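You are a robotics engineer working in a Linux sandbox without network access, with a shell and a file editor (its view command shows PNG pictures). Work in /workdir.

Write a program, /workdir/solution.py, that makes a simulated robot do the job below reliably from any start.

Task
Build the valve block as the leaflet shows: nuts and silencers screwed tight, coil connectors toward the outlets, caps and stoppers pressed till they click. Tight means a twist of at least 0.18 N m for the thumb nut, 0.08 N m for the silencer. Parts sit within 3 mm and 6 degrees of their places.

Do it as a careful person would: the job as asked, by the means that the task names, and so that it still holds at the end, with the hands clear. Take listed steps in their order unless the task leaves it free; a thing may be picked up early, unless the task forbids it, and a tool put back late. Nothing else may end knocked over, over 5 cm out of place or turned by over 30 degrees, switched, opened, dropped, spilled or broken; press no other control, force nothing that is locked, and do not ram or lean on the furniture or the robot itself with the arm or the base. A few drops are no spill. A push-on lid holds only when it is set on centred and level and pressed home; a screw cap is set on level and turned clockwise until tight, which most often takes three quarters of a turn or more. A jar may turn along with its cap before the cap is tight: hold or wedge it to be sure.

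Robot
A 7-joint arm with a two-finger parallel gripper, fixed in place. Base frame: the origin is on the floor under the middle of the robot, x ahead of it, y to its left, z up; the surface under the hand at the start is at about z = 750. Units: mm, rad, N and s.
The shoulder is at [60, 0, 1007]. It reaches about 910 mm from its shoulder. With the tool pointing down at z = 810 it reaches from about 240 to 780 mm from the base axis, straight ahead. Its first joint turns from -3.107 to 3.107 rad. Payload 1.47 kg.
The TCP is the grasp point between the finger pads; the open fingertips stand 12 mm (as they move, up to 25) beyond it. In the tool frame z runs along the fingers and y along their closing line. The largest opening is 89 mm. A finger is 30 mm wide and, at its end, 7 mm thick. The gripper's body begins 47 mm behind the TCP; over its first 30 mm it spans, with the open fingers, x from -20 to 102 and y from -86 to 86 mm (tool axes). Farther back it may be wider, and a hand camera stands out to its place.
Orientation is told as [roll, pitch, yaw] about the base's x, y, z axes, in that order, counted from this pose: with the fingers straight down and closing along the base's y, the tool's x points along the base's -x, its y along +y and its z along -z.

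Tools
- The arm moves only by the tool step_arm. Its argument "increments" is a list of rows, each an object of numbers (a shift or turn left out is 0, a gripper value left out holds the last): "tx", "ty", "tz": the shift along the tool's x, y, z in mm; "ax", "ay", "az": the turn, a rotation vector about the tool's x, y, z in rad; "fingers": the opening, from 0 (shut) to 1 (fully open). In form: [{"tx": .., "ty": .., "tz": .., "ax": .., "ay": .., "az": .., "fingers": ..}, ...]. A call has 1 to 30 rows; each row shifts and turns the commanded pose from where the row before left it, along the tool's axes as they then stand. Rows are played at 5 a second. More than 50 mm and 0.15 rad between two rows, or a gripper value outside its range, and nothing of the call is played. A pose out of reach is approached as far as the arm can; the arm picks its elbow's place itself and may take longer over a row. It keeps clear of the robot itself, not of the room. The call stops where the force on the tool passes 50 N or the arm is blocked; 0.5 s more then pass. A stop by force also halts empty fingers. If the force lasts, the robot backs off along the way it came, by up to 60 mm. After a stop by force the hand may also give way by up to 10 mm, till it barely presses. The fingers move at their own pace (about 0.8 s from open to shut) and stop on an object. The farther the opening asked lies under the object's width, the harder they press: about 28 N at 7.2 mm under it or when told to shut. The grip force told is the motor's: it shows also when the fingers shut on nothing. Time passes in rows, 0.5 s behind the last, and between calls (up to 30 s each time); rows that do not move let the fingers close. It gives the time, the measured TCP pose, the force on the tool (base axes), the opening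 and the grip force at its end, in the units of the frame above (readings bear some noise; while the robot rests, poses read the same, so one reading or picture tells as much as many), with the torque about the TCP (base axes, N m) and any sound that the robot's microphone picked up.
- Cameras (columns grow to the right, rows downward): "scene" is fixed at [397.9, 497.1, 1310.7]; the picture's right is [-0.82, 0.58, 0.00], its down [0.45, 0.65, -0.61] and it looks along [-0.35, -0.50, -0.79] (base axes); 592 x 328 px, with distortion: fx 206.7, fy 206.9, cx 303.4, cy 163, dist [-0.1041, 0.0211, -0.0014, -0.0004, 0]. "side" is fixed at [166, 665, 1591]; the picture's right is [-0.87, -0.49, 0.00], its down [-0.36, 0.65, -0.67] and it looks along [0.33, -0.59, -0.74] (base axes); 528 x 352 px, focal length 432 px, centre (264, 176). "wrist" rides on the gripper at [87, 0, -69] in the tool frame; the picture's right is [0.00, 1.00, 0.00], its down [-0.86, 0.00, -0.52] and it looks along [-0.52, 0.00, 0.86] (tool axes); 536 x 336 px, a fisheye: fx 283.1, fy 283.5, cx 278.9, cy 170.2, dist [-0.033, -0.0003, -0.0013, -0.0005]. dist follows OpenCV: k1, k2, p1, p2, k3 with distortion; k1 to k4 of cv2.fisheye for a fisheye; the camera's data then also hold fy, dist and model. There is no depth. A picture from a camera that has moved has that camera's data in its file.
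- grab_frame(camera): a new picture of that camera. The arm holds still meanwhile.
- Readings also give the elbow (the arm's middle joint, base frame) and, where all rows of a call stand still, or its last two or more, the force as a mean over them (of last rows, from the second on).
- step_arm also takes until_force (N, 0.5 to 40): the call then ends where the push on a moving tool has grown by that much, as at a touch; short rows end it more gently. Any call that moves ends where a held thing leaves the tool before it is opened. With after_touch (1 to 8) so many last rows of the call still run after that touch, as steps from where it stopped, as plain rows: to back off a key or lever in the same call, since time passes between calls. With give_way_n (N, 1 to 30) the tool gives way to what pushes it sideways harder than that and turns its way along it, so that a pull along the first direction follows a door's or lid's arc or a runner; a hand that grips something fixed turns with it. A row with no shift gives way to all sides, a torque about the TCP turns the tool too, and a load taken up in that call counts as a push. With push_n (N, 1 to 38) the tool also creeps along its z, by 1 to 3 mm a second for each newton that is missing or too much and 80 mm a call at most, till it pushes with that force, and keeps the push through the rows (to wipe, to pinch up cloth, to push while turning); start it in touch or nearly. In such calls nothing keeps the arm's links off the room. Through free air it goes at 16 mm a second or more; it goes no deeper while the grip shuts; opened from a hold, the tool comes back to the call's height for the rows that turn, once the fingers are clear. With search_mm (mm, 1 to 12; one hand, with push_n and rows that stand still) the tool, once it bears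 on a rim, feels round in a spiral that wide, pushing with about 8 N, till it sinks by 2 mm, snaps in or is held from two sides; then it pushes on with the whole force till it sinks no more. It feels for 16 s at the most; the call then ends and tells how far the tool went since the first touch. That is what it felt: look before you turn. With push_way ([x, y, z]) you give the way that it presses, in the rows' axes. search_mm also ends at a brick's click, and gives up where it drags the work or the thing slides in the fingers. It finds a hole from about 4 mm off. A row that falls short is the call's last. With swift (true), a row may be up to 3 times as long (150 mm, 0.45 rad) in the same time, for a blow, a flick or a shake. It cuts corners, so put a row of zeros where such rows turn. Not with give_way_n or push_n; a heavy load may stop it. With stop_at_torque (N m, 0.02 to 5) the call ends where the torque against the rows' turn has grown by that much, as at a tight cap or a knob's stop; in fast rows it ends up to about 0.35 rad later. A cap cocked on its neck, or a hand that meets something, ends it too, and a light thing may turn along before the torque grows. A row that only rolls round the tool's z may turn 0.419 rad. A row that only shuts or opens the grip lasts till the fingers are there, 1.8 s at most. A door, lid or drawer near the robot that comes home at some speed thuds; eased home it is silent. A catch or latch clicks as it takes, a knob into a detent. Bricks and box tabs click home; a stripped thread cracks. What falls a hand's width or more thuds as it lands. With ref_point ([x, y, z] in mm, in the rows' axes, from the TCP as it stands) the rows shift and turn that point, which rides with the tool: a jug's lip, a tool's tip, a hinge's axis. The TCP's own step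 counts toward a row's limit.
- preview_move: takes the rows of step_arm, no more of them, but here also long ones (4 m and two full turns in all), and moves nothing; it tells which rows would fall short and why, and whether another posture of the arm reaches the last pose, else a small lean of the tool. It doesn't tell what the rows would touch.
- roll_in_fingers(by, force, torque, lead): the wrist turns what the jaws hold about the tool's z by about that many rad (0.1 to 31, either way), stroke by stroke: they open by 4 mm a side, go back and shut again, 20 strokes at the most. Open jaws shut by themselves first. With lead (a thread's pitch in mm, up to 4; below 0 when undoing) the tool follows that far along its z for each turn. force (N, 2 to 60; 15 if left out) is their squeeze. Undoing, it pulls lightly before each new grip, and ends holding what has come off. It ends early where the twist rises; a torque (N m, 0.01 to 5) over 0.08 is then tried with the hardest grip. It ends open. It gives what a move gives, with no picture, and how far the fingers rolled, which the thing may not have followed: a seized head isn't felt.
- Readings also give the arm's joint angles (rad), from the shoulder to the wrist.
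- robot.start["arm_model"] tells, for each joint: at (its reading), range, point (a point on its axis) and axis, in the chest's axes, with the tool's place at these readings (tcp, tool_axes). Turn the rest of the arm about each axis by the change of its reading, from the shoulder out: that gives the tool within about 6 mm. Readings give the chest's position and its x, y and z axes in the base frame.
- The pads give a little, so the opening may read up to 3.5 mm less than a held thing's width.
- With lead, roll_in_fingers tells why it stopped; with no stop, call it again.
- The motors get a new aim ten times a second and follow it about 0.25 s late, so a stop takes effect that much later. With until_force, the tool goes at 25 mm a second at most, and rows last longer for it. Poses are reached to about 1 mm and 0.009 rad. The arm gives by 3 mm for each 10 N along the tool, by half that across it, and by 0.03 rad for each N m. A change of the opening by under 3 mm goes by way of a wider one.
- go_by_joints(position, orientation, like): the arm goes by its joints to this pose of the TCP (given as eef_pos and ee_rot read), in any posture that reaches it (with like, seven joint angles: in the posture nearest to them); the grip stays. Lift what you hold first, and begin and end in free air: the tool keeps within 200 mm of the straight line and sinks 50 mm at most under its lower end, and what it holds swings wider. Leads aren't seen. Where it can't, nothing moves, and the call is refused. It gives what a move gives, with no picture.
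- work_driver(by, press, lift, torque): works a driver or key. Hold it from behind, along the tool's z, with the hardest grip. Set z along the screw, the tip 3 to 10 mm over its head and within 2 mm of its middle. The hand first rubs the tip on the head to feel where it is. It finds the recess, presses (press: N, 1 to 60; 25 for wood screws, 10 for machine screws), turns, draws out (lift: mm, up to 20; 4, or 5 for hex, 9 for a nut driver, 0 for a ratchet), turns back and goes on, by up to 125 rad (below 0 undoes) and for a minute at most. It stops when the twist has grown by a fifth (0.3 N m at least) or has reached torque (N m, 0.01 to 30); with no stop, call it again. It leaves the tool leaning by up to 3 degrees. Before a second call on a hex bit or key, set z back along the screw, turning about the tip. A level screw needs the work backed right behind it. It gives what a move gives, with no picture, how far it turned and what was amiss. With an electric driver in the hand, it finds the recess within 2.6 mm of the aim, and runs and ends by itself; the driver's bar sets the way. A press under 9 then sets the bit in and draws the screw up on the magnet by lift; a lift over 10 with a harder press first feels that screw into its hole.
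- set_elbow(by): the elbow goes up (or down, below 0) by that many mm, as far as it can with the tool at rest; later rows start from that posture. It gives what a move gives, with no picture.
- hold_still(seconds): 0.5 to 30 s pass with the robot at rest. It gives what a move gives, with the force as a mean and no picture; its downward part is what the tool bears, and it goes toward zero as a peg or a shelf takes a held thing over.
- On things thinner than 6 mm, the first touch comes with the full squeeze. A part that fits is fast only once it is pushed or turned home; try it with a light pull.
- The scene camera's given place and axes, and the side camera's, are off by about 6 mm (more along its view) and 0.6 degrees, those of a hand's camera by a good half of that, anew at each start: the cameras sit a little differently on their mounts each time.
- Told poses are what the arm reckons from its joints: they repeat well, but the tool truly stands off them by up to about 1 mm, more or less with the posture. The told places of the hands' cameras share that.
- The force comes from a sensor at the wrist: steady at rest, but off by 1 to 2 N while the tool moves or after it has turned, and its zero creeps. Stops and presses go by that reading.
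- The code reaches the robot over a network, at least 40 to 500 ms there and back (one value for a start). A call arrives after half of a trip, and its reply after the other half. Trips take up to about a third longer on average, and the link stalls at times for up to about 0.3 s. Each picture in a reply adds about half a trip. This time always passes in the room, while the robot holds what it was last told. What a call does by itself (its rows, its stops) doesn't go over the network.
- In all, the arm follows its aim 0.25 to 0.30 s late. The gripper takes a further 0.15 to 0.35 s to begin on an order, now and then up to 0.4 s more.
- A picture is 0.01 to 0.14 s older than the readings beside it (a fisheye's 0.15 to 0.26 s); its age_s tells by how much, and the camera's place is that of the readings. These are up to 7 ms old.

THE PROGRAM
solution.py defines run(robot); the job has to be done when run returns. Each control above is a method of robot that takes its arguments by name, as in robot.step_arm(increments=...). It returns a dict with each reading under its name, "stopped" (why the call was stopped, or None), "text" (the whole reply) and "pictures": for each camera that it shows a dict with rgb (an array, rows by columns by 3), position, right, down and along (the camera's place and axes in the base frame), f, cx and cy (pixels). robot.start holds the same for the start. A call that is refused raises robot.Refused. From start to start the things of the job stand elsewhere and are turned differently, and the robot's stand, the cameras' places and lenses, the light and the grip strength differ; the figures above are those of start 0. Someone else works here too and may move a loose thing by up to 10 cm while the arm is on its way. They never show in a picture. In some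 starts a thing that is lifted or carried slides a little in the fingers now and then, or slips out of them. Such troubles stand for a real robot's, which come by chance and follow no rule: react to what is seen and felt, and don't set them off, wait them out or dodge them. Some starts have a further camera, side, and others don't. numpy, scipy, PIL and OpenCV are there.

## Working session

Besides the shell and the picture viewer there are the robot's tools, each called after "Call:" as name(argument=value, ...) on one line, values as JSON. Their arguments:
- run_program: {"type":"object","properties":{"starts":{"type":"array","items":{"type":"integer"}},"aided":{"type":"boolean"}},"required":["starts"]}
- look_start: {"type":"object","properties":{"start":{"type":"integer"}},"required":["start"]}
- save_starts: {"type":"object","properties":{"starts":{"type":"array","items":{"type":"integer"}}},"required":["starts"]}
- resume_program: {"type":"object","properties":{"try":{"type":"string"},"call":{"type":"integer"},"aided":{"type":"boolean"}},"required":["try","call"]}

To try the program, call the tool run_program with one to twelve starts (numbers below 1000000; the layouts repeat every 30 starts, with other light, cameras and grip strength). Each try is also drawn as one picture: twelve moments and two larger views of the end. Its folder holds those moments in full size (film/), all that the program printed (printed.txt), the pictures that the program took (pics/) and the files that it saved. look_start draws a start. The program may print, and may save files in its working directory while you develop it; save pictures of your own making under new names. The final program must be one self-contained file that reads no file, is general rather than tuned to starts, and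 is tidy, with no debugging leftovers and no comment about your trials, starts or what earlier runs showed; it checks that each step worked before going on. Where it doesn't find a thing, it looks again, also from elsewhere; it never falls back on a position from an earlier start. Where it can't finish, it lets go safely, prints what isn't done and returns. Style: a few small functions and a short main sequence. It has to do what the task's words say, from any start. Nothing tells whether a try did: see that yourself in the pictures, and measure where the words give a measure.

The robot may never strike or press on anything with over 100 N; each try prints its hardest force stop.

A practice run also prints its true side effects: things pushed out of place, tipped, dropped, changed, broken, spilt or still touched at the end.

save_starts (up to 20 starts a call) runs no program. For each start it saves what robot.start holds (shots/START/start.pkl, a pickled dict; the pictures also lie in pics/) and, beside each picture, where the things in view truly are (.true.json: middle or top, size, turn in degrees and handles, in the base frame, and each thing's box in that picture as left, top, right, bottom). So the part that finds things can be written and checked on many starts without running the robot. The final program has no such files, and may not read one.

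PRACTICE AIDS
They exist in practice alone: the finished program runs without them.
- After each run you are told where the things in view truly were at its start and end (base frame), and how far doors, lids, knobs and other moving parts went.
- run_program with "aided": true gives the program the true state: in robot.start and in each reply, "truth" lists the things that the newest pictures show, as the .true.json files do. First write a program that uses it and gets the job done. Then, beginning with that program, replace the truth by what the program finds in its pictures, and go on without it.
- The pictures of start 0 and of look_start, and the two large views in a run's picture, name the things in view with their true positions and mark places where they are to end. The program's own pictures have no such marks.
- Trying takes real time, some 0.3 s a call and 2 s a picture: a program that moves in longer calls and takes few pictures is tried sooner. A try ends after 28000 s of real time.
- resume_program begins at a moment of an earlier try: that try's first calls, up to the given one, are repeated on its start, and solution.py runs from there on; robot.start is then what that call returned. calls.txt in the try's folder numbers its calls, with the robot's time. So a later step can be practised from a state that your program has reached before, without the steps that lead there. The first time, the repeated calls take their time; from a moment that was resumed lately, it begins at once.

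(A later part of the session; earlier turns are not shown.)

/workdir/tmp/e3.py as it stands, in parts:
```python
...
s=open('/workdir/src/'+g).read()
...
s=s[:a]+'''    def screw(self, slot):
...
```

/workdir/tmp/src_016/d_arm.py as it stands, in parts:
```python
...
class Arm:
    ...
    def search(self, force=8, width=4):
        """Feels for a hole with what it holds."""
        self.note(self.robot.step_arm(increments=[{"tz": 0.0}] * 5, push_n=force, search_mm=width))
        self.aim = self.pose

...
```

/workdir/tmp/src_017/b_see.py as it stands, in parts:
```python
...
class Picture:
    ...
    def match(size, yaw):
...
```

Call:
run_program(starts=[222,223,224,225,226,227,228,229,230,231,232,233])

```text
start 222: the program ran to its end; ended at 1745 s after 834 calls; force stops 0; side effects: none; picture: runs/032_start222/film.png
truly, at the start (base frame, mm): valve cartridge middle [454.0, 56.0, 784.0], turned -91.0 degrees; solenoid coil middle [555.0, -285.0, 781.0], turned -146.0 degrees; valve cartridge middle [762.0, 136.0, 784.0], turned -180.0 degrees; solenoid coil middle [668.0, -500.0, 765.0], turned 24.0 degrees; valve cartridge middle [428.0, 349.0, 784.0], turned 24.0 degrees; solenoid coil middle [734.0, -225.0, 767.0], turned 26.0 degrees; valve cartridge middle [836.0, 194.0, 784.0], turned 103.0 degrees; solenoid coil middle [558.0, -357.0, 781.0], turned 39.0 degrees; retaining plate middle [710.0, -50.0, 769.0], turned -90.0 degrees; coil cap middle [784.0, -204.0, 757.0], turned 169.0 degrees; coil cap middle [521.0, -189.0, 757.0], turned -160.0 degrees; coil cap middle [632.0, -205.0, 757.0], turned 70.0 degrees; thumb nut middle [572.0, 285.0, 782.0], turned -90.0 degrees; silencer middle [661.0, 45.0, 759.0],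 turned 89.0 degrees; test port stopper middle [750.0, 264.0, 767.0], turned -39.0 degrees; thumb nut middle [649.0, 287.0, 782.0], turned -118.0 degrees
truly, at the end (base frame, mm): valve cartridge middle [616.0, -131.0, 798.0], turned 134.0 degrees; solenoid coil middle [610.0, 31.0, 807.0], turned 90.0 degrees; valve cartridge middle [616.0, -77.0, 798.0], turned -165.0 degrees; solenoid coil middle [610.0, -24.0, 807.0], turned -90.0 degrees; valve cartridge middle [616.0, 31.0, 798.0], turned -21.0 degrees; solenoid coil middle [610.0, -77.0, 807.0], turned -90.0 degrees; valve cartridge middle [616.0, -23.0, 798.0], turned 77.0 degrees; solenoid coil middle [610.0, -131.0, 807.0], turned -90.0 degrees; retaining plate middle [616.0, -51.0, 789.0], turned -90.0 degrees; coil cap middle [616.0, -77.0, 830.0], turned 134.0 degrees; coil cap middle [616.0, 31.0, 830.0], turned -157.0 degrees; coil cap middle [616.0, -23.0, 830.0], turned -138.0 degrees; coil cap middle [616.0, -131.0, 830.0], turned -50.0 degrees; thumb nut middle [616.0, -174.0, 800.0], turned 89.0 degrees; silencer middle [568.0, -158.0, 795.0], turned 57.0 degrees; test port stopper middle [568.0, -23.0, 785.0], turned -118.0 degrees
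The valve block is built.

start 223: the program ran to its end; ended at 1618 s after 829 calls; force stops 0; side effects: stopper on the floor; picture: runs/032_start223/film.png
truly, at the start (base frame, mm): valve cartridge middle [700.0, 522.0, 784.0], turned -158.0 degrees; solenoid coil middle [425.0, -36.0, 765.0], turned 133.0 degrees; valve cartridge middle [478.0, 559.0, 784.0], turned -48.0 degrees; solenoid coil middle [750.0, -220.0, 765.0], turned 156.0 degrees; valve cartridge middle [704.0, 178.0, 784.0], turned -96.0 degrees; solenoid coil middle [481.0, -268.0, 765.0], turned 116.0 degrees; valve cartridge middle [831.0, 338.0, 784.0], turned 90.0 degrees; solenoid coil middle [445.0, -163.0, 765.0], turned 69.0 degrees; retaining plate middle [644.0, 77.0, 769.0], turned -89.0 degrees; coil cap middle [740.0, -352.0, 757.0], turned 148.0 degrees; coil cap middle [485.0, 58.0, 757.0], turned -155.0 degrees; coil cap middle [724.0, -122.0, 757.0], turned -119.0 degrees; coil cap middle [581.0, -318.0, 773.0], turned 176.0 degrees; thumb nut middle [525.0, 437.0, 782.0], turned 42.0 degrees; silencer middle [699.0, 462.0, 768.0], turned 58.0 degrees; test port stopper middle [410.0, 297.0, 767.0], turned -50.0 degrees
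truly, at the end (base frame, mm): valve cartridge middle [566.0, 77.0, 798.0], turned -169.0 degrees; solenoid coil middle [425.0, -36.0, 765.0], turned 133.0 degrees; valve cartridge middle [567.0, 131.0, 798.0], turned -168.0 degrees; solenoid coil middle [750.0, -220.0, 765.0], turned 156.0 degrees; valve cartridge middle [566.0, -31.0, 798.0], turned 114.0 degrees; solenoid coil middle [481.0, -268.0, 765.0], turned 116.0 degrees; valve cartridge middle [566.0, 23.0, 798.0], turned 56.0 degrees; solenoid coil middle [445.0, -163.0, 765.0], turned 69.0 degrees; retaining plate middle [566.0, 50.0, 789.0], turned -90.0 degrees; coil cap middle [740.0, -352.0, 757.0], turned 148.0 degrees; coil cap middle [485.0, 58.0, 757.0], turned -155.0 degrees; coil cap middle [724.0, -122.0, 757.0], turned -119.0 degrees; coil cap middle [581.0, -318.0, 773.0], turned 176.0 degrees; thumb nut middle [566.0, 174.0, 800.0], turned -123.0 degrees; silencer middle [518.0, 158.0, 795.0], turned 9.0 degrees; test port stopper middle [147.0, 392.0, 8.0], turned 93.0 degrees
Not done, because no stopper was found. Left to fit: stopper, blue coil, black coil, blue coil, black coil, cap, cap, cap, cap.

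start 224: the program ran to its end; ended at 2290 s after 1063 calls; force stops 0; side effects: none; picture: runs/032_start224/film.png
truly, at the start (base frame, mm): valve cartridge middle [426.0, 168.0, 760.0], turned 45.0 degrees; solenoid coil middle [491.0, -396.0, 781.0], turned -52.0 degrees; valve cartridge middle [724.0, 249.0, 784.0], turned -32.0 degrees; solenoid coil middle [654.0, -348.0, 765.0], turned 46.0 degrees; valve cartridge middle [399.0, 141.0, 784.0], turned 38.0 degrees; solenoid coil middle [724.0, -266.0, 765.0], turned -86.0 degrees; valve cartridge middle [752.0, 481.0, 784.0], turned -28.0 degrees; solenoid coil middle [496.0, -127.0, 771.0], turned 20.0 degrees; retaining plate middle [668.0, 10.0, 769.0], turned -79.0 degrees; coil cap middle [640.0, -80.0, 757.0], turned -36.0 degrees; coil cap middle [454.0, 40.0, 757.0], turned -105.0 degrees; coil cap middle [458.0, -12.0, 757.0], turned -38.0 degrees; coil cap middle [495.0, -335.0, 773.0], turned 70.0 degrees; thumb nut middle [630.0, 413.0, 782.0], turned -138.0 degrees; silencer middle [740.0, 382.0, 768.0], turned 4.0 degrees; test port stopper middle [352.0, 388.0, 767.0], turned -177.0 degrees
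truly, at the end (base frame, mm): valve cartridge middle [566.0, 23.0, 798.0], turned 124.0 degrees; solenoid coil middle [560.0, 131.0, 807.0], turned 90.0 degrees; valve cartridge middle [566.0, 77.0, 798.0], turned -116.0 degrees; solenoid coil middle [560.0, 77.0, 807.0], turned -90.0 degrees; valve cartridge middle [566.0, -31.0, 798.0], turned -94.0 degrees; solenoid coil middle [560.0, 23.0, 807.0], turned -91.0 degrees; valve cartridge middle [566.0, 131.0, 798.0], turned -39.0 degrees; solenoid coil middle [560.0, -31.0, 807.0], turned -90.0 degrees; retaining plate middle [567.0, 50.0, 789.0], turned -90.0 degrees; coil cap middle [566.0, -31.0, 830.0], turned -51.0 degrees; coil cap middle [566.0, 23.0, 830.0], turned 83.0 degrees; coil cap middle [566.0, 77.0, 830.0], turned -1.0 degrees; coil cap middle [566.0, 131.0, 830.0], turned 119.0 degrees; thumb nut middle [566.0, 174.0, 800.0], turned 107.0 degrees; silencer middle [518.0, 158.0, 795.0], turned 8.0 degrees; test port stopper middle [518.0, 77.0, 785.0], turned 138.0 degrees
The valve block is built.

start 225: the program ran to its end; ended at 1435 s after 646 calls; force stops 0; side effects: none; picture: runs/032_start225/film.png
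truly, at the start (base frame, mm): valve cartridge middle [832.0, 357.0, 784.0], turned -66.0 degrees; solenoid coil middle [702.0, -247.0, 781.0], turned -41.0 degrees; valve cartridge middle [737.0, 346.0, 784.0], turned -73.0 degrees; solenoid coil middle [617.0, -204.0, 781.0], turned 86.0 degrees; valve cartridge middle [393.0, 347.0, 784.0], turned 171.0 degrees; solenoid coil middle [448.0, -185.0, 765.0], turned -70.0 degrees; valve cartridge middle [764.0, 274.0, 784.0], turned 86.0 degrees; solenoid coil middle [516.0, -235.0, 767.0], turned 90.0 degrees; retaining plate middle [674.0, -20.0, 769.0], turned -80.0 degrees; coil cap middle [420.0, 48.0, 757.0], turned 56.0 degrees; coil cap middle [570.0, -464.0, 757.0], turned -158.0 degrees; coil cap middle [619.0, -390.0, 773.0], turned 154.0 degrees; coil cap middle [661.0, -399.0, 773.0], turned -108.0 degrees; thumb nut middle [612.0, 235.0, 782.0], turned 128.0 degrees; silencer middle [709.0, 192.0, 768.0], turned -50.0 degrees; test port stopper middle [468.0, 147.0, 767.0], turned -52.0 degrees
truly, at the end (base frame, mm): valve cartridge middle [566.0, 81.0, 798.0], turned -108.0 degrees; solenoid coil middle [561.0, 81.0, 807.0], turned -90.0 degrees; valve cartridge middle [566.0, -27.0, 798.0], turned -139.0 degrees; solenoid coil middle [561.0, -81.0, 807.0], turned -90.0 degrees; valve cartridge middle [566.0, 27.0, 798.0], turned 126.0 degrees; solenoid coil middle [560.0, -27.0, 807.0], turned -90.0 degrees; valve cartridge middle [566.0, -81.0, 798.0], turned 7.0 degrees; solenoid coil middle [561.0, 27.0, 807.0], turned -90.0 degrees; retaining plate middle [567.0, 0.0, 789.0], turned -90.0 degrees; coil cap middle [566.0, -81.0, 830.0], turned -12.0 degrees; coil cap middle [566.0,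 81.0, 830.0], turned -83.0 degrees; coil cap middle [566.0, -27.0, 830.0], turned -146.0 degrees; coil cap middle [566.0, 27.0, 830.0], turned -55.0 degrees; thumb nut middle [566.0, -124.0, 800.0], turned -38.0 degrees; silencer middle [518.0, 108.0, 795.0], turned 18.0 degrees; test port stopper middle [518.0, -27.0, 785.0], turned -45.0 degrees
The valve block is built.

start 226: the program ran to its end; ended at 1469 s after 701 calls; force stops 0; side effects: none; picture: runs/032_start226/film.png
truly, at the start (base frame, mm): valve cartridge middle [719.0, 271.0, 784.0], turned 69.0 degrees; solenoid coil middle [438.0, -191.0, 765.0], turned 6.0 degrees; valve cartridge middle [765.0, 334.0, 784.0], turned 56.0 degrees; solenoid coil middle [535.0, -77.0, 781.0], turned 167.0 degrees; valve cartridge middle [698.0, 529.0, 784.0], turned -84.0 degrees; solenoid coil middle [475.0, -111.0, 781.0], turned 73.0 degrees; valve cartridge middle [366.0, 172.0, 784.0], turned -155.0 degrees; solenoid coil middle [725.0, -139.0, 765.0], turned 130.0 degrees; retaining plate middle [662.0, 130.0, 769.0], turned -91.0 degrees; coil cap middle [609.0, -39.0, 757.0], turned -180.0 degrees; coil cap middle [623.0, -307.0, 760.0], turned -4.0 degrees; coil cap middle [580.0, -336.0, 757.0], turned 0.0 degrees; coil cap middle [484.0, -340.0, 757.0], turned -50.0 degrees; thumb nut middle [517.0, 461.0, 782.0], turned 78.0 degrees; silencer middle [730.0, 450.0, 768.0], turned 169.0 degrees; test port stopper middle [727.0, 131.0, 767.0], turned -125.0 degrees
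truly, at the end (base frame, mm): valve cartridge middle [566.0, 73.0, 798.0], turned 1.0 degrees; solenoid coil middle [560.0, 181.0, 807.0], turned -90.0 degrees; valve cartridge middle [566.0, 127.0, 798.0], turned 22.0 degrees; solenoid coil middle [560.0, 127.0, 807.0], turned -90.0 degrees; valve cartridge middle [566.0, 181.0, 798.0], turned -133.0 degrees; solenoid coil middle [560.0, 73.0, 807.0], turned -90.0 degrees; valve cartridge middle [566.0, 19.0, 798.0], turned 70.0 degrees; solenoid coil middle [560.0, 19.0, 807.0], turned -90.0 degrees; retaining plate middle [567.0, 100.0, 789.0], turned -90.0 degrees; coil cap middle [566.0, 19.0, 830.0], turned -180.0 degrees; coil cap middle [566.0, 73.0, 830.0], turned 41.0 degrees; coil cap middle [566.0, 127.0, 830.0], turned 46.0 degrees; coil cap middle [566.0, 181.0, 830.0], turned 10.0 degrees; thumb nut middle [566.0, 224.0, 800.0], turned -82.0 degrees; silencer middle [518.0, 208.0, 795.0], turned 147.0 degrees; test port stopper middle [518.0, 127.0, 785.0], turned -87.0 degrees
The valve block is built.

start 227: the program ran to its end; ended at 1451 s after 653 calls; force stops 0; side effects: none; picture: runs/032_start227/film.png
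truly, at the start (base frame, mm): valve cartridge middle [731.0, 245.0, 784.0], turned -27.0 degrees; solenoid coil middle [446.0, -202.0, 765.0], turned -46.0 degrees; valve cartridge middle [346.0, 93.0, 784.0], turned -1.0 degrees; solenoid coil middle [717.0, -158.0, 765.0], turned 130.0 degrees; valve cartridge middle [741.0, 432.0, 784.0], turned 55.0 degrees; solenoid coil middle [670.0, -285.0, 781.0], turned -58.0 degrees; valve cartridge middle [454.0, 469.0, 784.0], turned -138.0 degrees; solenoid coil middle [533.0, -357.0, 765.0], turned 106.0 degrees; retaining plate middle [663.0, 129.0, 769.0], turned -90.0 degrees; coil cap middle [736.0, -243.0, 757.0], turned -111.0 degrees; coil cap middle [421.0, -109.0, 757.0], turned 42.0 degrees; coil cap middle [462.0, 17.0, 757.0], turned 55.0 degrees; coil cap middle [702.0, -49.0, 757.0], turned -78.0 degrees; thumb nut middle [522.0, 435.0, 782.0], turned -90.0 degrees; silencer middle [567.0, 577.0, 768.0], turned 131.0 degrees; test port stopper middle [800.0, 366.0, 767.0], turned 97.0 degrees
truly, at the end (base frame, mm): valve cartridge middle [566.0, 73.0, 798.0], turned -46.0 degrees; solenoid coil middle [560.0, 73.0, 807.0], turned -90.0 degrees; valve cartridge middle [566.0, 19.0, 798.0], turned -121.0 degrees; solenoid coil middle [560.0, 19.0, 807.0], turned -90.0 degrees; valve cartridge middle [566.0, 127.0, 798.0], turned -1.0 degrees; solenoid coil middle [560.0, 181.0, 807.0], turned -90.0 degrees; valve cartridge middle [567.0, 181.0, 798.0], turned -168.0 degrees; solenoid coil middle [560.0, 127.0, 807.0], turned -90.0 degrees; retaining plate middle [567.0, 100.0, 789.0], turned -90.0 degrees; coil cap middle [567.0, 181.0, 830.0], turned -28.0 degrees; coil cap middle [566.0,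 127.0, 830.0], turned 34.0 degrees; coil cap middle [566.0, 19.0, 830.0], turned 50.0 degrees; coil cap middle [566.0, 73.0, 830.0], turned -70.0 degrees; thumb nut middle [566.0, -24.0, 800.0], turned 94.0 degrees; silencer middle [518.0, 208.0, 795.0], turned 120.0 degrees; test port stopper middle [518.0, 127.0, 785.0], turned 48.0 degrees
The valve block is built.

start 228: the program ran to its end; ended at 1703 s after 873 calls; force stops 0; side effects: none; picture: runs/032_start228/film.png
truly, at the start (base frame, mm): valve cartridge middle [360.0, 374.0, 784.0], turned -171.0 degrees; solenoid coil middle [605.0, -445.0, 765.0], turned 153.0 degrees; valve cartridge middle [703.0, 224.0, 784.0], turned 133.0 degrees; solenoid coil middle [607.0, -235.0, 781.0], turned 156.0 degrees; valve cartridge middle [455.0, 154.0, 760.0], turned -81.0 degrees; solenoid coil middle [606.0, -153.0, 765.0], turned -132.0 degrees; valve cartridge middle [627.0, 159.0, 760.0], turned -82.0 degrees; solenoid coil middle [447.0, -200.0, 765.0], turned -170.0 degrees; retaining plate middle [660.0, -4.0, 769.0], turned -89.0 degrees; coil cap middle [422.0, -106.0, 757.0], turned -38.0 degrees; coil cap middle [433.0, -312.0, 757.0], turned -38.0 degrees; coil cap middle [666.0, -193.0, 773.0], turned 106.0 degrees; coil cap middle [639.0, -334.0, 773.0], turned -114.0 degrees; thumb nut middle [522.0, 246.0, 782.0], turned -76.0 degrees; silencer middle [698.0, 373.0, 768.0], turned -130.0 degrees; test port stopper middle [682.0, 176.0, 758.0], turned 64.0 degrees
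truly, at the end (base frame, mm): valve cartridge middle [566.0, 81.0, 798.0], turned -175.0 degrees; solenoid coil middle [560.0, 81.0, 807.0], turned -90.0 degrees; valve cartridge middle [566.0, 27.0, 798.0], turned 88.0 degrees; solenoid coil middle [560.0, -81.0, 807.0], turned -90.0 degrees; valve cartridge middle [566.0, -27.0, 798.0], turned 36.0 degrees; solenoid coil middle [561.0, -27.0, 807.0], turned 90.0 degrees; valve cartridge middle [566.0, -81.0, 798.0], turned 52.0 degrees; solenoid coil middle [561.0, 27.0, 807.0], turned -90.0 degrees; retaining plate middle [566.0, 0.0, 789.0], turned -90.0 degrees; coil cap middle [566.0, -27.0, 830.0], turned -78.0 degrees; coil cap middle [566.0, 27.0, 830.0], turned 0.0 degrees; coil cap middle [566.0, -81.0, 830.0], turned 117.0 degrees; coil cap middle [566.0, 81.0, 830.0], turned -53.0 degrees; thumb nut middle [566.0, -124.0, 800.0], turned -42.0 degrees; silencer middle [518.0, 108.0, 795.0], turned -100.0 degrees; test port stopper middle [518.0, -27.0, 785.0], turned 52.0 degrees
The valve block is built.

start 229: the program ran to its end; ended at 1631 s after 753 calls; force stops 0; side effects: none; picture: runs/032_start229/film.png
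truly, at the start (base frame, mm): valve cartridge middle [650.0, 170.0, 784.0], turned -21.0 degrees; solenoid coil middle [517.0, -366.0, 781.0], turned 11.0 degrees; valve cartridge middle [572.0, 181.0, 784.0], turned 122.0 degrees; solenoid coil middle [638.0, -160.0, 765.0], turned 164.0 degrees; valve cartridge middle [425.0, 26.0, 784.0], turned 24.0 degrees; solenoid coil middle [710.0, -376.0, 765.0], turned -44.0 degrees; valve cartridge middle [456.0, -112.0, 784.0], turned -15.0 degrees; solenoid coil middle [621.0, -447.0, 765.0], turned -47.0 degrees; retaining plate middle [695.0, -3.0, 769.0], turned -82.0 degrees; coil cap middle [437.0, 92.0, 757.0], turned -53.0 degrees; coil cap middle [703.0, -176.0, 757.0], turned -33.0 degrees; coil cap middle [467.0, -233.0, 757.0], turned -122.0 degrees; coil cap middle [711.0, -220.0, 757.0], turned 56.0 degrees; thumb nut middle [513.0, 273.0, 782.0], turned -124.0 degrees; silencer middle [701.0, 387.0, 768.0], turned 159.0 degrees; test port stopper middle [819.0, 300.0, 767.0], turned 164.0 degrees
truly, at the end (base frame, mm): valve cartridge middle [566.0, 81.0, 798.0], turned -4.0 degrees; solenoid coil middle [561.0, -27.0, 807.0], turned -91.0 degrees; valve cartridge middle [566.0, 27.0, 798.0], turned 99.0 degrees; solenoid coil middle [560.0, -81.0, 807.0], turned -89.0 degrees; valve cartridge middle [566.0, -27.0, 798.0], turned -6.0 degrees; solenoid coil middle [560.0, 81.0, 807.0], turned -90.0 degrees; valve cartridge middle [566.0, -81.0, 798.0], turned -60.0 degrees; solenoid coil middle [561.0, 27.0, 807.0], turned -90.0 degrees; retaining plate middle [567.0, 0.0, 789.0], turned -90.0 degrees; coil cap middle [566.0, -27.0, 830.0], turned -68.0 degrees; coil cap middle [566.0, -81.0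, 830.0], turned -78.0 degrees; coil cap middle [566.0, 27.0, 830.0], turned -114.0 degrees; coil cap middle [566.0, 81.0, 830.0], turned 63.0 degrees; thumb nut middle [566.0, -124.0, 800.0], turned 91.0 degrees; silencer middle [518.0, 108.0, 795.0], turned 97.0 degrees; test port stopper middle [518.0, 27.0, 785.0], turned 168.0 degrees
The valve block is built.

start 230: the program ran to its end; ended at 1752 s after 729 calls; force stops 0; side effects: none; picture: runs/032_start230/film.png
truly, at the start (base frame, mm): valve cartridge middle [345.0, 113.0, 784.0], turned 155.0 degrees; solenoid coil middle [721.0, -284.0, 765.0], turned 48.0 degrees; valve cartridge middle [594.0, 420.0, 784.0], turned -78.0 degrees; solenoid coil middle [572.0, -224.0, 767.0], turned 46.0 degrees; valve cartridge middle [727.0, 68.0, 784.0], turned -178.0 degrees; solenoid coil middle [558.0, -501.0, 765.0], turned 119.0 degrees; valve cartridge middle [763.0, 175.0, 760.0], turned 119.0 degrees; solenoid coil middle [543.0, -433.0, 781.0], turned 68.0 degrees; retaining plate middle [651.0, -50.0, 769.0], turned -89.0 degrees; coil cap middle [674.0, -473.0, 760.0], turned 12.0 degrees; coil cap middle [438.0, -40.0, 757.0], turned 136.0 degrees; coil cap middle [428.0, -435.0, 757.0], turned -72.0 degrees; coil cap middle [747.0, -420.0, 757.0], turned -26.0 degrees; thumb nut middle [561.0, 328.0, 782.0], turned -110.0 degrees; silencer middle [427.0, 107.0, 768.0], turned 21.0 degrees; test port stopper middle [679.0, 135.0, 777.0], turned 52.0 degrees
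truly, at the end (base frame, mm): valve cartridge middle [566.0, -77.0, 798.0], turned 124.0 degrees; solenoid coil middle [560.0, -77.0, 807.0], turned -90.0 degrees; valve cartridge middle [566.0, 31.0, 798.0], turned -146.0 degrees; solenoid coil middle [560.0, -131.0, 807.0], turned -91.0 degrees; valve cartridge middle [566.0, -131.0, 798.0], turned 107.0 degrees; solenoid coil middle [561.0, 31.0, 807.0], turned -87.0 degrees; valve cartridge middle [566.0, -23.0, 798.0], turned -151.0 degrees; solenoid coil middle [560.0, -23.0, 807.0], turned -90.0 degrees; retaining plate middle [567.0, -50.0, 789.0], turned -90.0 degrees; coil cap middle [566.0, 31.0, 830.0], turned -172.0 degrees; coil cap middle [566.0, -131.0, 830.0], turned 129.0 degrees; coil cap middle [566.0, -77.0, 830.0], turned -34.0 degrees; coil cap middle [566.0, -23.0, 830.0], turned -7.0 degrees; thumb nut middle [566.0, 74.0, 800.0], turned 73.0 degrees; silencer middle [518.0, -158.0, 795.0], turned 119.0 degrees; test port stopper middle [518.0, -77.0, 785.0], turned 103.0 degrees
The valve block is built.

start 231: the program ran to its end; ended at 1741 s after 782 calls; force stops 0; side effects: none; picture: runs/032_start231/film.png
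truly, at the start (base frame, mm): valve cartridge middle [573.0, 440.0, 784.0], turned -53.0 degrees; solenoid coil middle [771.0, -403.0, 765.0], turned 150.0 degrees; valve cartridge middle [716.0, 178.0, 784.0], turned 52.0 degrees; solenoid coil middle [625.0, -324.0, 781.0], turned 48.0 degrees; valve cartridge middle [757.0, 435.0, 784.0], turned 95.0 degrees; solenoid coil middle [803.0, -321.0, 765.0], turned 145.0 degrees; valve cartridge middle [451.0, 220.0, 784.0], turned 163.0 degrees; solenoid coil middle [702.0, -445.0, 765.0], turned -134.0 degrees; retaining plate middle [704.0, 4.0, 769.0], turned -94.0 degrees; coil cap middle [667.0, -165.0, 757.0], turned -177.0 degrees; coil cap middle [773.0, -52.0, 757.0], turned 118.0 degrees; coil cap middle [499.0, -336.0, 757.0], turned -18.0 degrees; coil cap middle [595.0, -418.0, 757.0], turned 3.0 degrees; thumb nut middle [608.0, 390.0, 782.0], turned 180.0 degrees; silencer middle [501.0, 354.0, 768.0], turned -147.0 degrees; test port stopper middle [513.0, 10.0, 767.0], turned 8.0 degrees
truly, at the end (base frame, mm): valve cartridge middle [616.0, 27.0, 798.0], turned -120.0 degrees; solenoid coil middle [904.0, -466.0, 771.0], turned 100.0 degrees; valve cartridge middle [616.0, -81.0, 798.0], turned -20.0 degrees; solenoid coil middle [610.0, -81.0, 807.0], turned -90.0 degrees; valve cartridge middle [616.0, 81.0, 798.0], turned 84.0 degrees; solenoid coil middle [610.0, -27.0, 807.0], turned -89.0 degrees; valve cartridge middle [616.0, -27.0, 798.0], turned -159.0 degrees; solenoid coil middle [610.0, 27.0, 807.0], turned -89.0 degrees; retaining plate middle [616.0, -1.0, 789.0], turned -90.0 degrees; coil cap middle [667.0, -165.0, 757.0], turned -177.0 degrees; coil cap middle [773.0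, -52.0, 757.0], turned 118.0 degrees; coil cap middle [499.0, -336.0, 757.0], turned -18.0 degrees; coil cap middle [595.0, -418.0, 757.0], turned 3.0 degrees; thumb nut middle [616.0, 124.0, 800.0], turned 19.0 degrees; silencer middle [568.0, 108.0, 795.0], turned 122.0 degrees; test port stopper middle [568.0, 27.0, 785.0], turned -37.0 degrees
Not done, because the hand cannot get to a black coil. Left to fit: black coil, cap, cap, cap, cap.

start 232: the program ran to its end; ended at 1442 s after 668 calls; force stops 0; side effects: none; picture: runs/032_start232/film.png
truly, at the start (base frame, mm): valve cartridge middle [679.0, 438.0, 784.0], turned 99.0 degrees; solenoid coil middle [703.0, -336.0, 765.0], turned 0.0 degrees; valve cartridge middle [618.0, 436.0, 784.0], turned -88.0 degrees; solenoid coil middle [437.0, -435.0, 765.0], turned -37.0 degrees; valve cartridge middle [400.0, 70.0, 784.0], turned 73.0 degrees; solenoid coil middle [580.0, -179.0, 767.0], turned 12.0 degrees; valve cartridge middle [724.0, 242.0, 784.0], turned -61.0 degrees; solenoid coil middle [542.0, -448.0, 765.0], turned -120.0 degrees; retaining plate middle [664.0, -18.0, 769.0], turned -90.0 degrees; coil cap middle [731.0, -31.0, 757.0], turned -7.0 degrees; coil cap middle [671.0, -284.0, 773.0], turned -137.0 degrees; coil cap middle [604.0, -138.0, 757.0], turned 96.0 degrees; coil cap middle [718.0, -409.0, 757.0], turned 113.0 degrees; thumb nut middle [536.0, 334.0, 782.0], turned -172.0 degrees; silencer middle [752.0, 298.0, 768.0], turned -27.0 degrees; test port stopper middle [719.0, 155.0, 767.0], turned -66.0 degrees
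truly, at the end (base frame, mm): valve cartridge middle [566.0, 81.0, 798.0], turned 20.0 degrees; solenoid coil middle [560.0, 81.0, 807.0], turned -90.0 degrees; valve cartridge middle [566.0, 27.0, 798.0], turned 159.0 degrees; solenoid coil middle [560.0, 27.0, 807.0], turned -91.0 degrees; valve cartridge middle [566.0, -81.0, 798.0], turned -55.0 degrees; solenoid coil middle [560.0, -27.0, 807.0], turned -90.0 degrees; valve cartridge middle [566.0, -27.0, 798.0], turned -166.0 degrees; solenoid coil middle [560.0, -80.0, 807.0], turned -92.0 degrees; retaining plate middle [565.0, 0.0, 789.0], turned -90.0 degrees; coil cap middle [566.0, -27.0, 830.0], turned -30.0 degrees; coil cap middle [566.0, 27.0, 830.0], turned -85.0 degrees; coil cap middle [566.0, -81.0, 830.0], turned 104.0 degrees; coil cap middle [566.0, 81.0, 830.0], turned 146.0 degrees; thumb nut middle [566.0, 124.0, 800.0], turned 44.0 degrees; silencer middle [518.0, 108.0, 795.0], turned -11.0 degrees; test port stopper middle [518.0, -27.0, 785.0], turned -21.0 degrees
The valve block is built.

start 233: the program ran to its end; ended at 1824 s after 720 calls; force stops 0; side effects: none; picture: runs/032_start233/film.png
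truly, at the start (base frame, mm): valve cartridge middle [735.0, 299.0, 784.0], turned 103.0 degrees; solenoid coil middle [463.0, -55.0, 765.0], turned -125.0 degrees; valve cartridge middle [405.0, -59.0, 784.0], turned -140.0 degrees; solenoid coil middle [539.0, -422.0, 781.0], turned -46.0 degrees; valve cartridge middle [763.0, 112.0, 784.0], turned -128.0 degrees; solenoid coil middle [595.0, -486.0, 781.0], turned 85.0 degrees; valve cartridge middle [604.0, 28.0, 784.0], turned 6.0 degrees; solenoid coil middle [432.0, -367.0, 765.0], turned 156.0 degrees; retaining plate middle [666.0, -12.0, 769.0], turned -93.0 degrees; coil cap middle [759.0, -289.0, 757.0], turned -96.0 degrees; coil cap middle [725.0, -504.0, 757.0], turned 151.0 degrees; coil cap middle [525.0, -289.0, 773.0], turned 38.0 degrees; coil cap middle [529.0, -505.0, 760.0], turned -2.0 degrees; thumb nut middle [639.0, 212.0, 782.0], turned -169.0 degrees; silencer middle [437.0, 269.0, 768.0], turned -19.0 degrees; test port stopper middle [449.0, 397.0, 767.0], turned 17.0 degrees
truly, at the end (base frame, mm): valve cartridge middle [566.0, 31.0, 798.0], turned 47.0 degrees; solenoid coil middle [560.0, -77.0, 807.0], turned -90.0 degrees; valve cartridge middle [566.0, -78.0, 798.0], turned -151.0 degrees; solenoid coil middle [560.0, -24.0, 807.0], turned -90.0 degrees; valve cartridge middle [566.0, -23.0, 798.0], turned 171.0 degrees; solenoid coil middle [560.0, 30.0, 807.0], turned -90.0 degrees; valve cartridge middle [566.0, -131.0, 798.0], turned -69.0 degrees; solenoid coil middle [561.0, -131.0, 807.0], turned -90.0 degrees; retaining plate middle [566.0, -50.0, 789.0], turned -90.0 degrees; coil cap middle [566.0, -78.0, 830.0], turned -70.0 degrees; coil cap middle [566.0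, 31.0, 830.0], turned -29.0 degrees; coil cap middle [566.0, -131.0, 830.0], turned -45.0 degrees; coil cap middle [566.0, -23.0, 830.0], turned -62.0 degrees; thumb nut middle [566.0, 74.0, 800.0], turned 14.0 degrees; silencer middle [518.0, -158.0, 795.0], turned -19.0 degrees; test port stopper middle [518.0, -23.0, 785.0], turned -28.0 degrees
The valve block is built.
```

```bash
cd /workdir; for d in runs/032_*; do echo "== $d"; grep -E "TROUBLE|dragged" $d/log.txt | cut -c1-90 | awk '{k=$0; sub(/^[^ ]* /,"",k); if(k!=p) print; p=k}'; done
```

```text
== runs/032_start222
[1302] TROUBLE the fingers do not hold the black coil
[1321] TROUBLE redo False False
== runs/032_start223
[284] TROUBLE the fingers do not hold the plate
[1020] TROUBLE the fingers do not hold the stopper
[1038] TROUBLE redo False False
[1126] TROUBLE no stopper was found
== runs/032_start224
[1323] TROUBLE a black coil is no longer where it was
[1631] TROUBLE the fingers do not hold the black coil
[1646] TROUBLE redo False False
[1934] TROUBLE the fingers do not hold the cap
== runs/032_start225
== runs/032_start226
[1020] TROUBLE the fingers do not hold the blue coil
== runs/032_start227
[1231] TROUBLE a cap was moved
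== runs/032_start228
[196] TROUBLE the fingers do not hold the cartridge
[899] TROUBLE the fingers do not hold the silencer
[1316] TROUBLE the fingers do not hold the black coil
[1552] TROUBLE a cap was moved
== runs/032_start229
[283] TROUBLE a thumb nut is no longer where it was
== runs/032_start230
== runs/032_start231
[1303] TROUBLE the fingers do not hold the black coil
[1340] TROUBLE the hand cannot get to a black coil
== runs/032_start232
== runs/032_start233
```

```bash
cd /workdir && for s in 223 231; do n=$(grep -n -E "TROUBLE.*(hold the stopper|hold the black coil)" runs/032_start$s/log.txt | tail -1 | cut -d: -f1); echo "== $s"; sed -n "$((n-16)),$((n+1))p" runs/032_start$s/log.txt | cut -c1-200; done
```

```text
== 223
[1002] SITS? silencer [-0.36  0.29 -1.79] turn 0 q 0.572 
   . [406.2, 344.5, 859.9] [0.004, 0.4, 1.669] F [0.2, -0.2, 0.2] Tz -0.01 w 27.6 0.0 J [ 1.3  0.4 -0.5  1.8 -0.1  1.2  2.4]  
   . picture 87
   . [336.9, 281.0, 871.5] [-0.002, -0.147, 1.674] F [0.3, -0.2, -0.1] Tz 0.01 w 27.6 0.0 J [ 1.3 -0.2 -0.5  2.5  0.   0.7  2.2]  
   . picture 88
[1008] refit stopper [410.01 295.9  767.  ] moved [ 0.14 -0.95  0.  ] st 0 q 0.626 
[1008] grasp stopper cost 9.097 w 16.0 28.0 direct True lean -0.0 stretch 383.659 wind 1.881
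   . [410.1, 295.7, 822.3] [0.0, 0.0, 1.965] F [0.1, -0.2, 0.2] Tz -0.01 w 27.6 0.0 J [ 1.2  0.2 -0.5  2.3  0.2  0.7  1.8]  
   . picture 89
[1010] stayed 342.917 623.991 
   . [410.5, 295.3, 792.3] [0.0, 0.0, 1.965] F [0.3, 0.0, -0.1] Tz 0.0 w 27.6 0.1 J [ 1.2  0.3 -0.5  2.3  0.2  0.6  1.7]  
   . [410.5, 295.2, 792.3] [0.0, 0.0, 1.965] F [0.3, 0.1, 0.2] Tz 0.0 w 16.1 22.5 J [ 1.2  0.3 -0.5  2.3  0.2  0.6  1.7]  
[1014] gripped 16.1 off [ 0.49 -0.7   0.34]
   . [410.0, 294.9, 822.9] [0.0, 0.0, 1.965] F [0.1, 0.4, -0.4] Tz -0.01 w 16.1 22.5 J [ 1.2  0.2 -0.5  2.3  0.2  0.7  1.7]  
   . [517.2, 24.1, 868.3] [-0.004, 0.0, 3.122] F [-0.1, -0.2, -0.3] Tz 0.0 w 0.0 19.2 J [ 0.9  0.1 -0.8  2.2  0.1  0.8 -0. ] stopped in row 13: the held thing left the tool; t 
   . [517.2, 24.3, 868.2] [-0.004, 0.0, 3.122] F [0.2, -0.2, -0.2] Tz -0.01 w 28.1 0.0 J [ 0.9  0.1 -0.8  2.2  0.1  0.8 -0. ]  {'heard': 'thud'}
[1020] TROUBLE the fingers do not hold the stopper
   . picture 90
== 231
   . [736.0, -374.5, 847.9] [-0.003, 0.403, 2.375] F [-0.3, -0.1, -0.4] Tz 0.01 w 39.2 0.1 J [-0.4  1.  -0.2  1.1  0.   0.7  0.3]  
   . picture 119
   . [632.9, -356.1, 859.6] [0.002, -0.147, 1.414] F [0.2, -0.7, 0.0] Tz 0.03 w 39.2 0.1 J [-0.5  0.9 -0.2  1.   0.3  1.3  1. ]  
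   . picture 120
[1286] refit black coil [ 768.24 -408.67  765.  ] moved [ 0.39 -0.59  0.  ] st 0 q 0.432 
[1286] grasp black coil cost 208.733 w 45.178 57.178 direct False lean -40.0 stretch 641.485 wind 2.213
   . [763.6, -408.5, 820.4] [0.003, -0.7, 0.241] F [0.8, -1.9, 0.6] Tz 0.24 w 57.2 0.0 J [-0.6  1.2 -0.1  0.7  0.8  0.9  1.8]  
   . picture 121
[1292] stayed 553.665 2112.856 
   . [763.1, -408.9, 779.2] [0.003, -0.7, 0.241] F [0.2, 0.2, 0.1] Tz -0.02 w 57.2 0.0 J [-0.6  1.3 -0.1  0.7  0.8  0.8  1.8]  
   . [763.4, -409.2, 780.0] [0.0, -0.7, 0.243] F [0.3, 0.6, 2.2] Tz -0.02 w 44.8 28.3 J [-0.6  1.3 -0.1  0.7  0.8  0.8  1.8]  
[1297] gripped 44.8 off [-0.18 -0.78  0.36]
   . [763.1, -409.2, 819.7] [0.002, -0.7, 0.243] F [0.3, 0.0, -0.8] Tz 0.0 w 44.8 27.2 J [-0.6  1.2 -0.1  0.7  0.8  0.9  1.8]  
[1298] rest [ 470.   -238.78  765.  ] lean -40.0 drop 0.0 stretch 414.601 wind 1.307
   . [641.6, -341.5, 859.0] [-0.021, -0.658, 0.548] F [0.8, -0.6, 0.8] Tz 0.04 w 0.0 22.5 J [-0.7  0.7 -0.   1.5  0.9  0.9  1.4] stopped in row 8: the held thing left the tool; th 
   . [641.9, -340.4, 857.3] [-0.016, -0.658, 0.546] F [0.0, 0.2, 0.1] Tz -0.02 w 57.6 0.1 J [-0.7  0.7 -0.   1.5  0.9  0.9  1.4]  
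[1303] TROUBLE the fingers do not hold the black coil
   . [584.2, -370.2, 954.0] [0.004, -0.15, 0.431] F [0.1, 0.6, 0.0] Tz -0.04 w 57.6 0.0 J [-0.5  0.6 -0.3  1.3  0.3  1.2  1.9]  
```

```bash
cd /workdir && cat > tmp/slips.py <<'E'
import glob,re,sys,numpy as np
np.set_printoptions(precision=0,suppress=True,linewidth=200)
vec=lambda s: np.array(re.findall(r'-?\d+\.?\d*',s),float)
for f in sorted(glob.glob(sys.argv[1])):
    L=open(f).read().split('\n')
    for i,l in enumerate(L):
        m=re.search(r'\[(\d+)\] TROUBLE the fingers do not hold the (.*)',l)
        if not m: continue
        kind=m.group(2)
        j=max(k for k in range(i) if ' grasp ' in L[k] and not L[k].startswith('   .'))
        g=L[j]; w=re.search(r' w (\S+)',g).group(1); lean=re.search(r'lean (\S+)',g).group(1)
        tr=[(k,L[k]) for k in range(j,i) if L[k].startswith('   . [')]
        pos=lambda s: vec(s[s.index('['):s.index(']')])
        lost=next(((n,k,s) for n,(k,s) in enumerate(tr) if 'left the tool' in s or 'held thing' in s),None)
        gi=next((k for k in range(j,i) if 'gripped' in L[k]),None)
        tg=int(re.match(r'\[(\d+)',L[gi]).group(1)) if gi else 0
        gp=pos([s for k,s in tr if k<gi][-1]) if gi else None
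        p=pos(lost[2]) if lost else pos(tr[-1][1])
        row=re.search(r'row (\d+)',lost[2]).group(1) if lost else '-'
        nxt=next((L[k] for k in range(i,len(L)) if f'refit {kind}' in L[k]),None)
        seeds=[L[k] for k in range(i,min(i+60,len(L))) if 'seed' in L[k] and kind in L[k]]
        q=vec(nxt[nxt.index(kind):nxt.index('moved')]) if nxt else None
        st=re.search(r'st (\S+)',nxt).group(1) if nxt else ''
        d=(p-gp)[:2]; u=d/(np.linalg.norm(d)+1e-9)
        print(f[5:17].ljust(12),kind.ljust(10),'w',w[:4].ljust(4),'lean',lean[:3].ljust(3),'dt',int(m.group(1))-tg,'row',row.rjust(2),'from',gp,'at',p,'len %3.0f'%np.linalg.norm(d),'->',q,'st',st, '' if q is None else 'along %4.0f side %4.0f'%((q-p)[:2]@u,(q-p)[:2]@[-u[1],u[0]]))
E
python3 tmp/slips.py 'runs/0[123]*/log.txt' | cut -c1-190
```

```text
016_start17/ plate      w 34.0 lean 0.0 dt 2 row  - from [391. 359. 775.] at [391. 360. 794.] len   0 -> None st  
016_start21/ cartridge  w 12.0 lean -0. dt 3 row  4 from [574. 439. 818.] at [574. 440. 857.] len   1 -> [757. 433. 784.] st 0 along   -6 side -183
016_start26/ black coil w 30.0 lean -0. dt 3 row  - from [ 431. -308.  790.] at [ 431. -309.  818.] len   1 -> [ 434. -320.  765.] st 0 along   11 side    4
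016_start26/ black coil w 42.0 lean 50. dt 4 row  1 from [ 698. -541.  784.] at [ 699. -541.  821.] len   1 -> [ 711. -520.  765.] st 0 along   18 side   16
016_start27/ cartridge  w 12.0 lean 10. dt 8 row 15 from [738. 251. 801.] at [410. 337. 820.] len 339 -> [419. 254. 784.] st 0 along  -30 side   78
016_start27/ cartridge  w 12.0 lean 2.5 dt 2 row  - from [461. 390. 779.] at [462. 390. 814.] len   0 -> [718. 343. 784.] st 0 along  240 side  104
016_start27/ black coil w 30.0 lean -0. dt 4 row  7 from [428. -19. 790.] at [455.  -0. 865.] len  33 -> [ 710. -196.  765.] st 0 along  101 side -304
017_start122 cartridge  w 12.0 lean 20. dt 4 row  5 from [766. 328. 803.] at [766. 329. 861.] len   0 -> [769. 330. 784.] st 0 along    1 side   -3
017_start122 black coil w 30.0 lean -0. dt 3 row  - from [ 487. -193.  791.] at [ 488. -192.  819.] len   1 -> [ 493. -186.  765.] st 0 along    7 side    3
017_start123 cartridge  w 12.0 lean -23 dt 6 row  - from [553. 159. 795.] at [448. 293. 820.] len 170 -> [458. 246. 760.] st 1 along  -43 side   21
017_start123 cartridge  w 12.0 lean 2.5 dt 7 row  7 from [459. 240. 779.] at [410. 332. 852.] len 105 -> [470. 179. 766.] st None along -163 side   19
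017_start123 cap        w 21.0 lean -0. dt 6 row 13 from [ 496. -266.  778.] at [616. -27. 876.] len 268 -> [ 496. -111.  757.] st 2 along -129 side   69
017_start127 plate      w 34.0 lean -4. dt 2 row  1 from [443. 316. 780.] at [443. 316. 780.] len   0 -> [461. 322. 756.] st 0 along    0 side    0
017_start130 cartridge  w 12.0 lean -0. dt 6 row  7 from [710. 176. 818.] at [657.  90. 891.] len 101 -> [773. 214. 760.] st 1 along -166 side   35
017_start130 plate      w 34.0 lean -2. dt 5 row  5 from [661.  -1. 790.] at [648. -27. 864.] len  29 -> [651.  -3. 772.] st 0 along  -23 side   -9
017_start130 blue coil  w 30.0 lean 30. dt 3 row  - from [ 519. -434.  784.] at [ 519. -434.  822.] len   0 -> [ 533. -426.  765.] st 0 along   13 side   -9
017_start130 black coil w 30.0 lean -0. dt 2 row  - from [ 663. -282.  808.] at [ 663. -282.  808.] len   0 -> [ 660. -282.  781.] st 0 along    3 side    0
017_start131 silencer   w 18.0 lean -0. dt 2 row  - from [538. 372. 802.] at [537. 371. 825.] len   1 -> [537. 374. 768.] st 0 along   -1 side   -2
017_start136 cartridge  w 12.0 lean -0. dt 6 row 17 from [365. 172. 818.] at [508.  62. 893.] len 181 -> [719. 270. 784.] st 0 along   40 side  294
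017_start136 cartridge  w 12.0 lean -0. dt 3 row  - from [390. 367. 818.] at [390. 367. 856.] len   0 -> [331. 323. 760.] st 1 along   70 side   22
017_start140 stopper    w 16.0 lean 0.0 dt 4 row  7 from [434. 334. 792.] at [460. 234. 867.] len 104 -> [434. 332. 767.] st 0 along -102 side   -1
017_start140 stopper    w 16.0 lean -0. dt 5 row 11 from [434. 332. 792.] at [493.  88. 868.] len 251 -> [470. 161. 758.] st 1 along  -76 side   -5
017_start140 blue coil  w 30.0 lean -0. dt 2 row  - from [ 391. -363.  789.] at [ 390. -363.  817.] len   1 -> [ 389. -362.  765.] st 0 along    2 side    0
017_start140 blue coil  w 30.0 lean -0. dt 6 row 10 from [ 389. -362.  790.] at [ 438. -268.  864.] len 106 -> [ 467. -354.  765.] st 1 along  -63 side  -65
017_start146 cap        w 21.0 lean -0. dt 3 row  - from [ 430. -312.  778.] at [ 429. -312.  802.] len   0 -> [ 429. -303.  757.] st 0 along    3 side   -9
019_start130 cartridge  w 12.0 lean -0. dt 5 row  7 from [710. 175. 817.] at [658.  86. 891.] len 102 -> [753. 367. 784.] st 0 along -290 side  -59
019_start130 blue coil  w 30.0 lean -0. dt 3 row  - from [ 521. -444.  790.] at [ 521. -444.  818.] len   0 -> [ 521. -438.  765.] st 0 along   -4 side    5
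019_start131 blue coil  w 30.0 lean -0. dt 3 row  - from [ 431. -186.  790.] at [ 431. -186.  818.] len   0 -> [ 431. -182.  765.] st 0 along    0 side    0
019_start140 blue coil  w 30.0 lean -0. dt 3 row  - from [ 410. -330.  789.] at [ 409. -330.  817.] len   1 -> [ 410. -327.  765.] st 0 along    1 side   -3
019_start140 blue coil  w 30.0 lean -0. dt 5 row  8 from [ 538. -431.  805.] at [ 544. -373.  866.] len  59 -> [ 501. -498.  765.] st 2 along -129 side   31
019_start140 blue coil  w 30.0 lean -0. dt 5 row 10 from [ 410. -343.  789.] at [ 500. -156.  870.] len 208 -> [ 437. -285.  765.] st 0 along -144 side    1
019_start151 thumb nut  w 27.4 lean 0.0 dt 2 row  - from [621. 280. 803.] at [621. 280. 803.] len   0 -> [535. 313. 782.] st 0 along    0 side    0
019_start151 silencer   w 18.0 lean -0. dt 5 row  9 from [421.  56. 794.] at [481. -46. 868.] len 118 -> [402.  30. 759.] st 1 along -105 side  -29
019_start151 blue coil  w 30.0 lean -20 dt 5 row  7 from [ 720. -282.  783.] at [ 584. -310.  857.] len 139 -> [ 590. -437.  765.] st 0 along   19 side  126
019_start162 plate      w 34.0 lean 0.0 dt 5 row  7 from [ 470. -249.  776.] at [ 522. -175.  852.] len  91 -> [ 473. -249.  756.] st 0 along  -89 side   -2
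019_start162 silencer   w 18.0 lean 0.0 dt 6 row 11 from [ 470. -239.  793.] at [ 565. -159.  868.] len 124 -> [ 561. -215.  759.] st 1 along  -39 side  -41
019_start162 silencer   w 18.0 lean -31 dt 2 row  - from [ 567. -228.  784.] at [ 571. -228.  815.] len   4 -> [ 568. -229.  768.] st 2 along   -2 side   -1
019_start163 cartridge  w 12.0 lean 40. dt 2 row  - from [822. 334. 819.] at [822. 334. 860.] len   0 -> [830. 338. 784.] st 0 along   -4 side   -9
019_start163 cartridge  w 12.0 lean -0. dt 3 row  - from [369. 378. 818.] at [369. 378. 857.] len   0 -> [370. 377. 784.] st 0 along    0 side    1
019_start163 cartridge  w 12.0 lean -0. dt 5 row 11 from [370. 378. 818.] at [459. 241. 892.] len 163 -> [371. 368. 760.] st 1 along -154 side   -4
023_start136 cartridge  w 12.0 lean -0. dt 2 row  - from [717. 270. 818.] at [718. 270. 857.] len   1 -> [716. 268. 784.] st 0 along   -3 side    0
023_start136 blue coil  w 30.0 lean -0. dt 2 row  - from [ 718. -144.  789.] at [ 718. -144.  817.] len   0 -> [ 715. -146.  765.] st 0 along    1 side    3
023_start136 cap        w 21.0 lean 0.0 dt 3 row  - from [ 483. -339.  777.] at [ 482. -338.  803.] len   0 -> [ 451. -300.  757.] st 2 along   50 side   -4
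023_start136 cap        w 21.0 lean 60. dt 8 row 18 from [ 440. -306.  780.] at [405. 182. 856.] len 489 -> [476. 119. 757.] st 2 along  -68 side  -66
023_start165 cartridge  w 12.0 lean 40. dt 8 row  - from [822. 352. 820.] at [388. 351. 854.] len 434 -> [378. 447. 760.] st 1 along   10 side  -96
023_start165 silencer   w 18.0 lean 0.0 dt 7 row 13 from [710. 191. 794.] at [520. 107. 869.] len 208 -> [621. 116. 759.] st 1 along  -96 side   33
023_start165 cap        w 21.0 lean -0. dt 3 row  - from [ 618. -392.  793.] at [ 618. -391.  818.] len   0 -> [ 617. -391.  773.] st 0 along    0 side    0
023_start166 blue coil  w 30.0 lean -0. dt 2 row  - from [535. -83. 808.] at [534. -83. 808.] len   0 -> [ 720. -143.  765.] st 0 along -186 side   60
023_start174 silencer   w 18.0 lean 0.0 dt 6 row  9 from [410. 329. 793.] at [497. 150. 868.] len 199 -> [432. 207. 759.] st 1 along  -80 side  -34
023_start174 blue coil  w 30.0 lean 0.0 dt 3 row  - from [ 389. -354.  790.] at [ 389. -354.  818.] len   0 -> [ 388. -353.  765.] st 0 along    0 side    0
023_start174 cap        w 21.0 lean -0. dt 7 row  - from [ 443. -128.  777.] at [566. -81. 889.] len 132 -> [425.  76. 760.] st 1 along  -77 side  197
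023_start178 silencer   w 18.0 lean -0. dt 3 row  - from [759. 148. 793.] at [759. 147. 826.] len   1 -> [734. 149. 759.] st 1 along   -9 side  -23
023_start183 silencer   w 18.0 lean -0. dt 7 row 15 from [583. 424. 793.] at [572. 141. 867.] len 283 -> [567. 224. 783.] st 1 along  -83 side   -8
024_start136 blue coil  w 30.0 lean -0. dt 1 row  - from [534. -84. 806.] at [534. -84. 806.] len   0 -> [ 718. -144.  765.] st 0 along    0 side    0
027_start50/ silencer   w 18.0 lean 10. dt 7 row 12 from [748. 239. 790.] at [458. 260. 864.] len 291 -> [622. 248. 792.] st 0 along -164 side    1
031_start211 silencer   w 18.0 lean -41 dt 5 row  7 from [ 462. -112.  782.] at [445.  -9. 869.] len 105 -> [ 486. -145.  759.] st 1 along -141 side  -19
032_start222 black coil w 30.0 lean -0. dt 6 row 11 from [ 556. -291.  806.] at [601. -44. 893.] len 250 -> [ 562. -218.  768.] st None along -177 side    8
032_start223 plate      w 34.0 lean 0.0 dt 3 row  2 from [644.  75. 793.] at [645.  76. 812.] len   1 -> [644.  77. 773.] st 0 along   -1 side    1
032_start223 stopper    w 16.0 lean -0. dt 6 row 13 from [410. 295. 792.] at [517.  24. 868.] len 291 -> [707. 291. 767.] st 0 along -179 side  274
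032_start224 black coil w 30.0 lean 0.0 dt 7 row 12 from [ 497. -392.  806.] at [ 535. -105.  880.] len 289 -> [ 448. -309.  781.] st 2 along -214 side   60
032_start224 cap        w 21.0 lean -0. dt 3 row  - from [454.  41. 777.] at [455.  40. 803.] len   1 -> [424.  22. 757.] st 2 along   14 side  -33
032_start224 cap        w 21.0 lean 57. dt 3 row  - from [424. 313. 778.] at [424. 313. 811.] len   0 -> [419. 335. 757.] st 2 along   -5 side   23
032_start226 blue coil  w 30.0 lean -0. dt 1 row  - from [535. -81. 808.] at [534. -81. 808.] len   0 -> [ 720. -142.  765.] st 0 along -139 side  138
032_start228 cartridge  w 12.0 lean 47. dt 3 row  - from [437. 158. 781.] at [437. 163. 818.] len   5 -> [429. 134. 760.] st 1 along  -29 side    9
032_start228 silencer   w 18.0 lean 10. dt 6 row 12 from [695. 373. 791.] at [411. 328. 864.] len 287 -> [506. 353. 783.] st 1 along  -97 side  -10
032_start228 black coil w 30.0 lean 50. dt 7 row  - from [ 356. -365.  782.] at [ 384. -396.  816.] len  42 -> [ 374. -389.  765.] st 1 along  -12 side   -3
032_start231 black coil w 45.1 lean -40 dt 6 row  8 from [ 763. -409.  780.] at [ 642. -342.  859.] len 139 -> [ 896. -470.  768.] st None along -284 side  -11
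```

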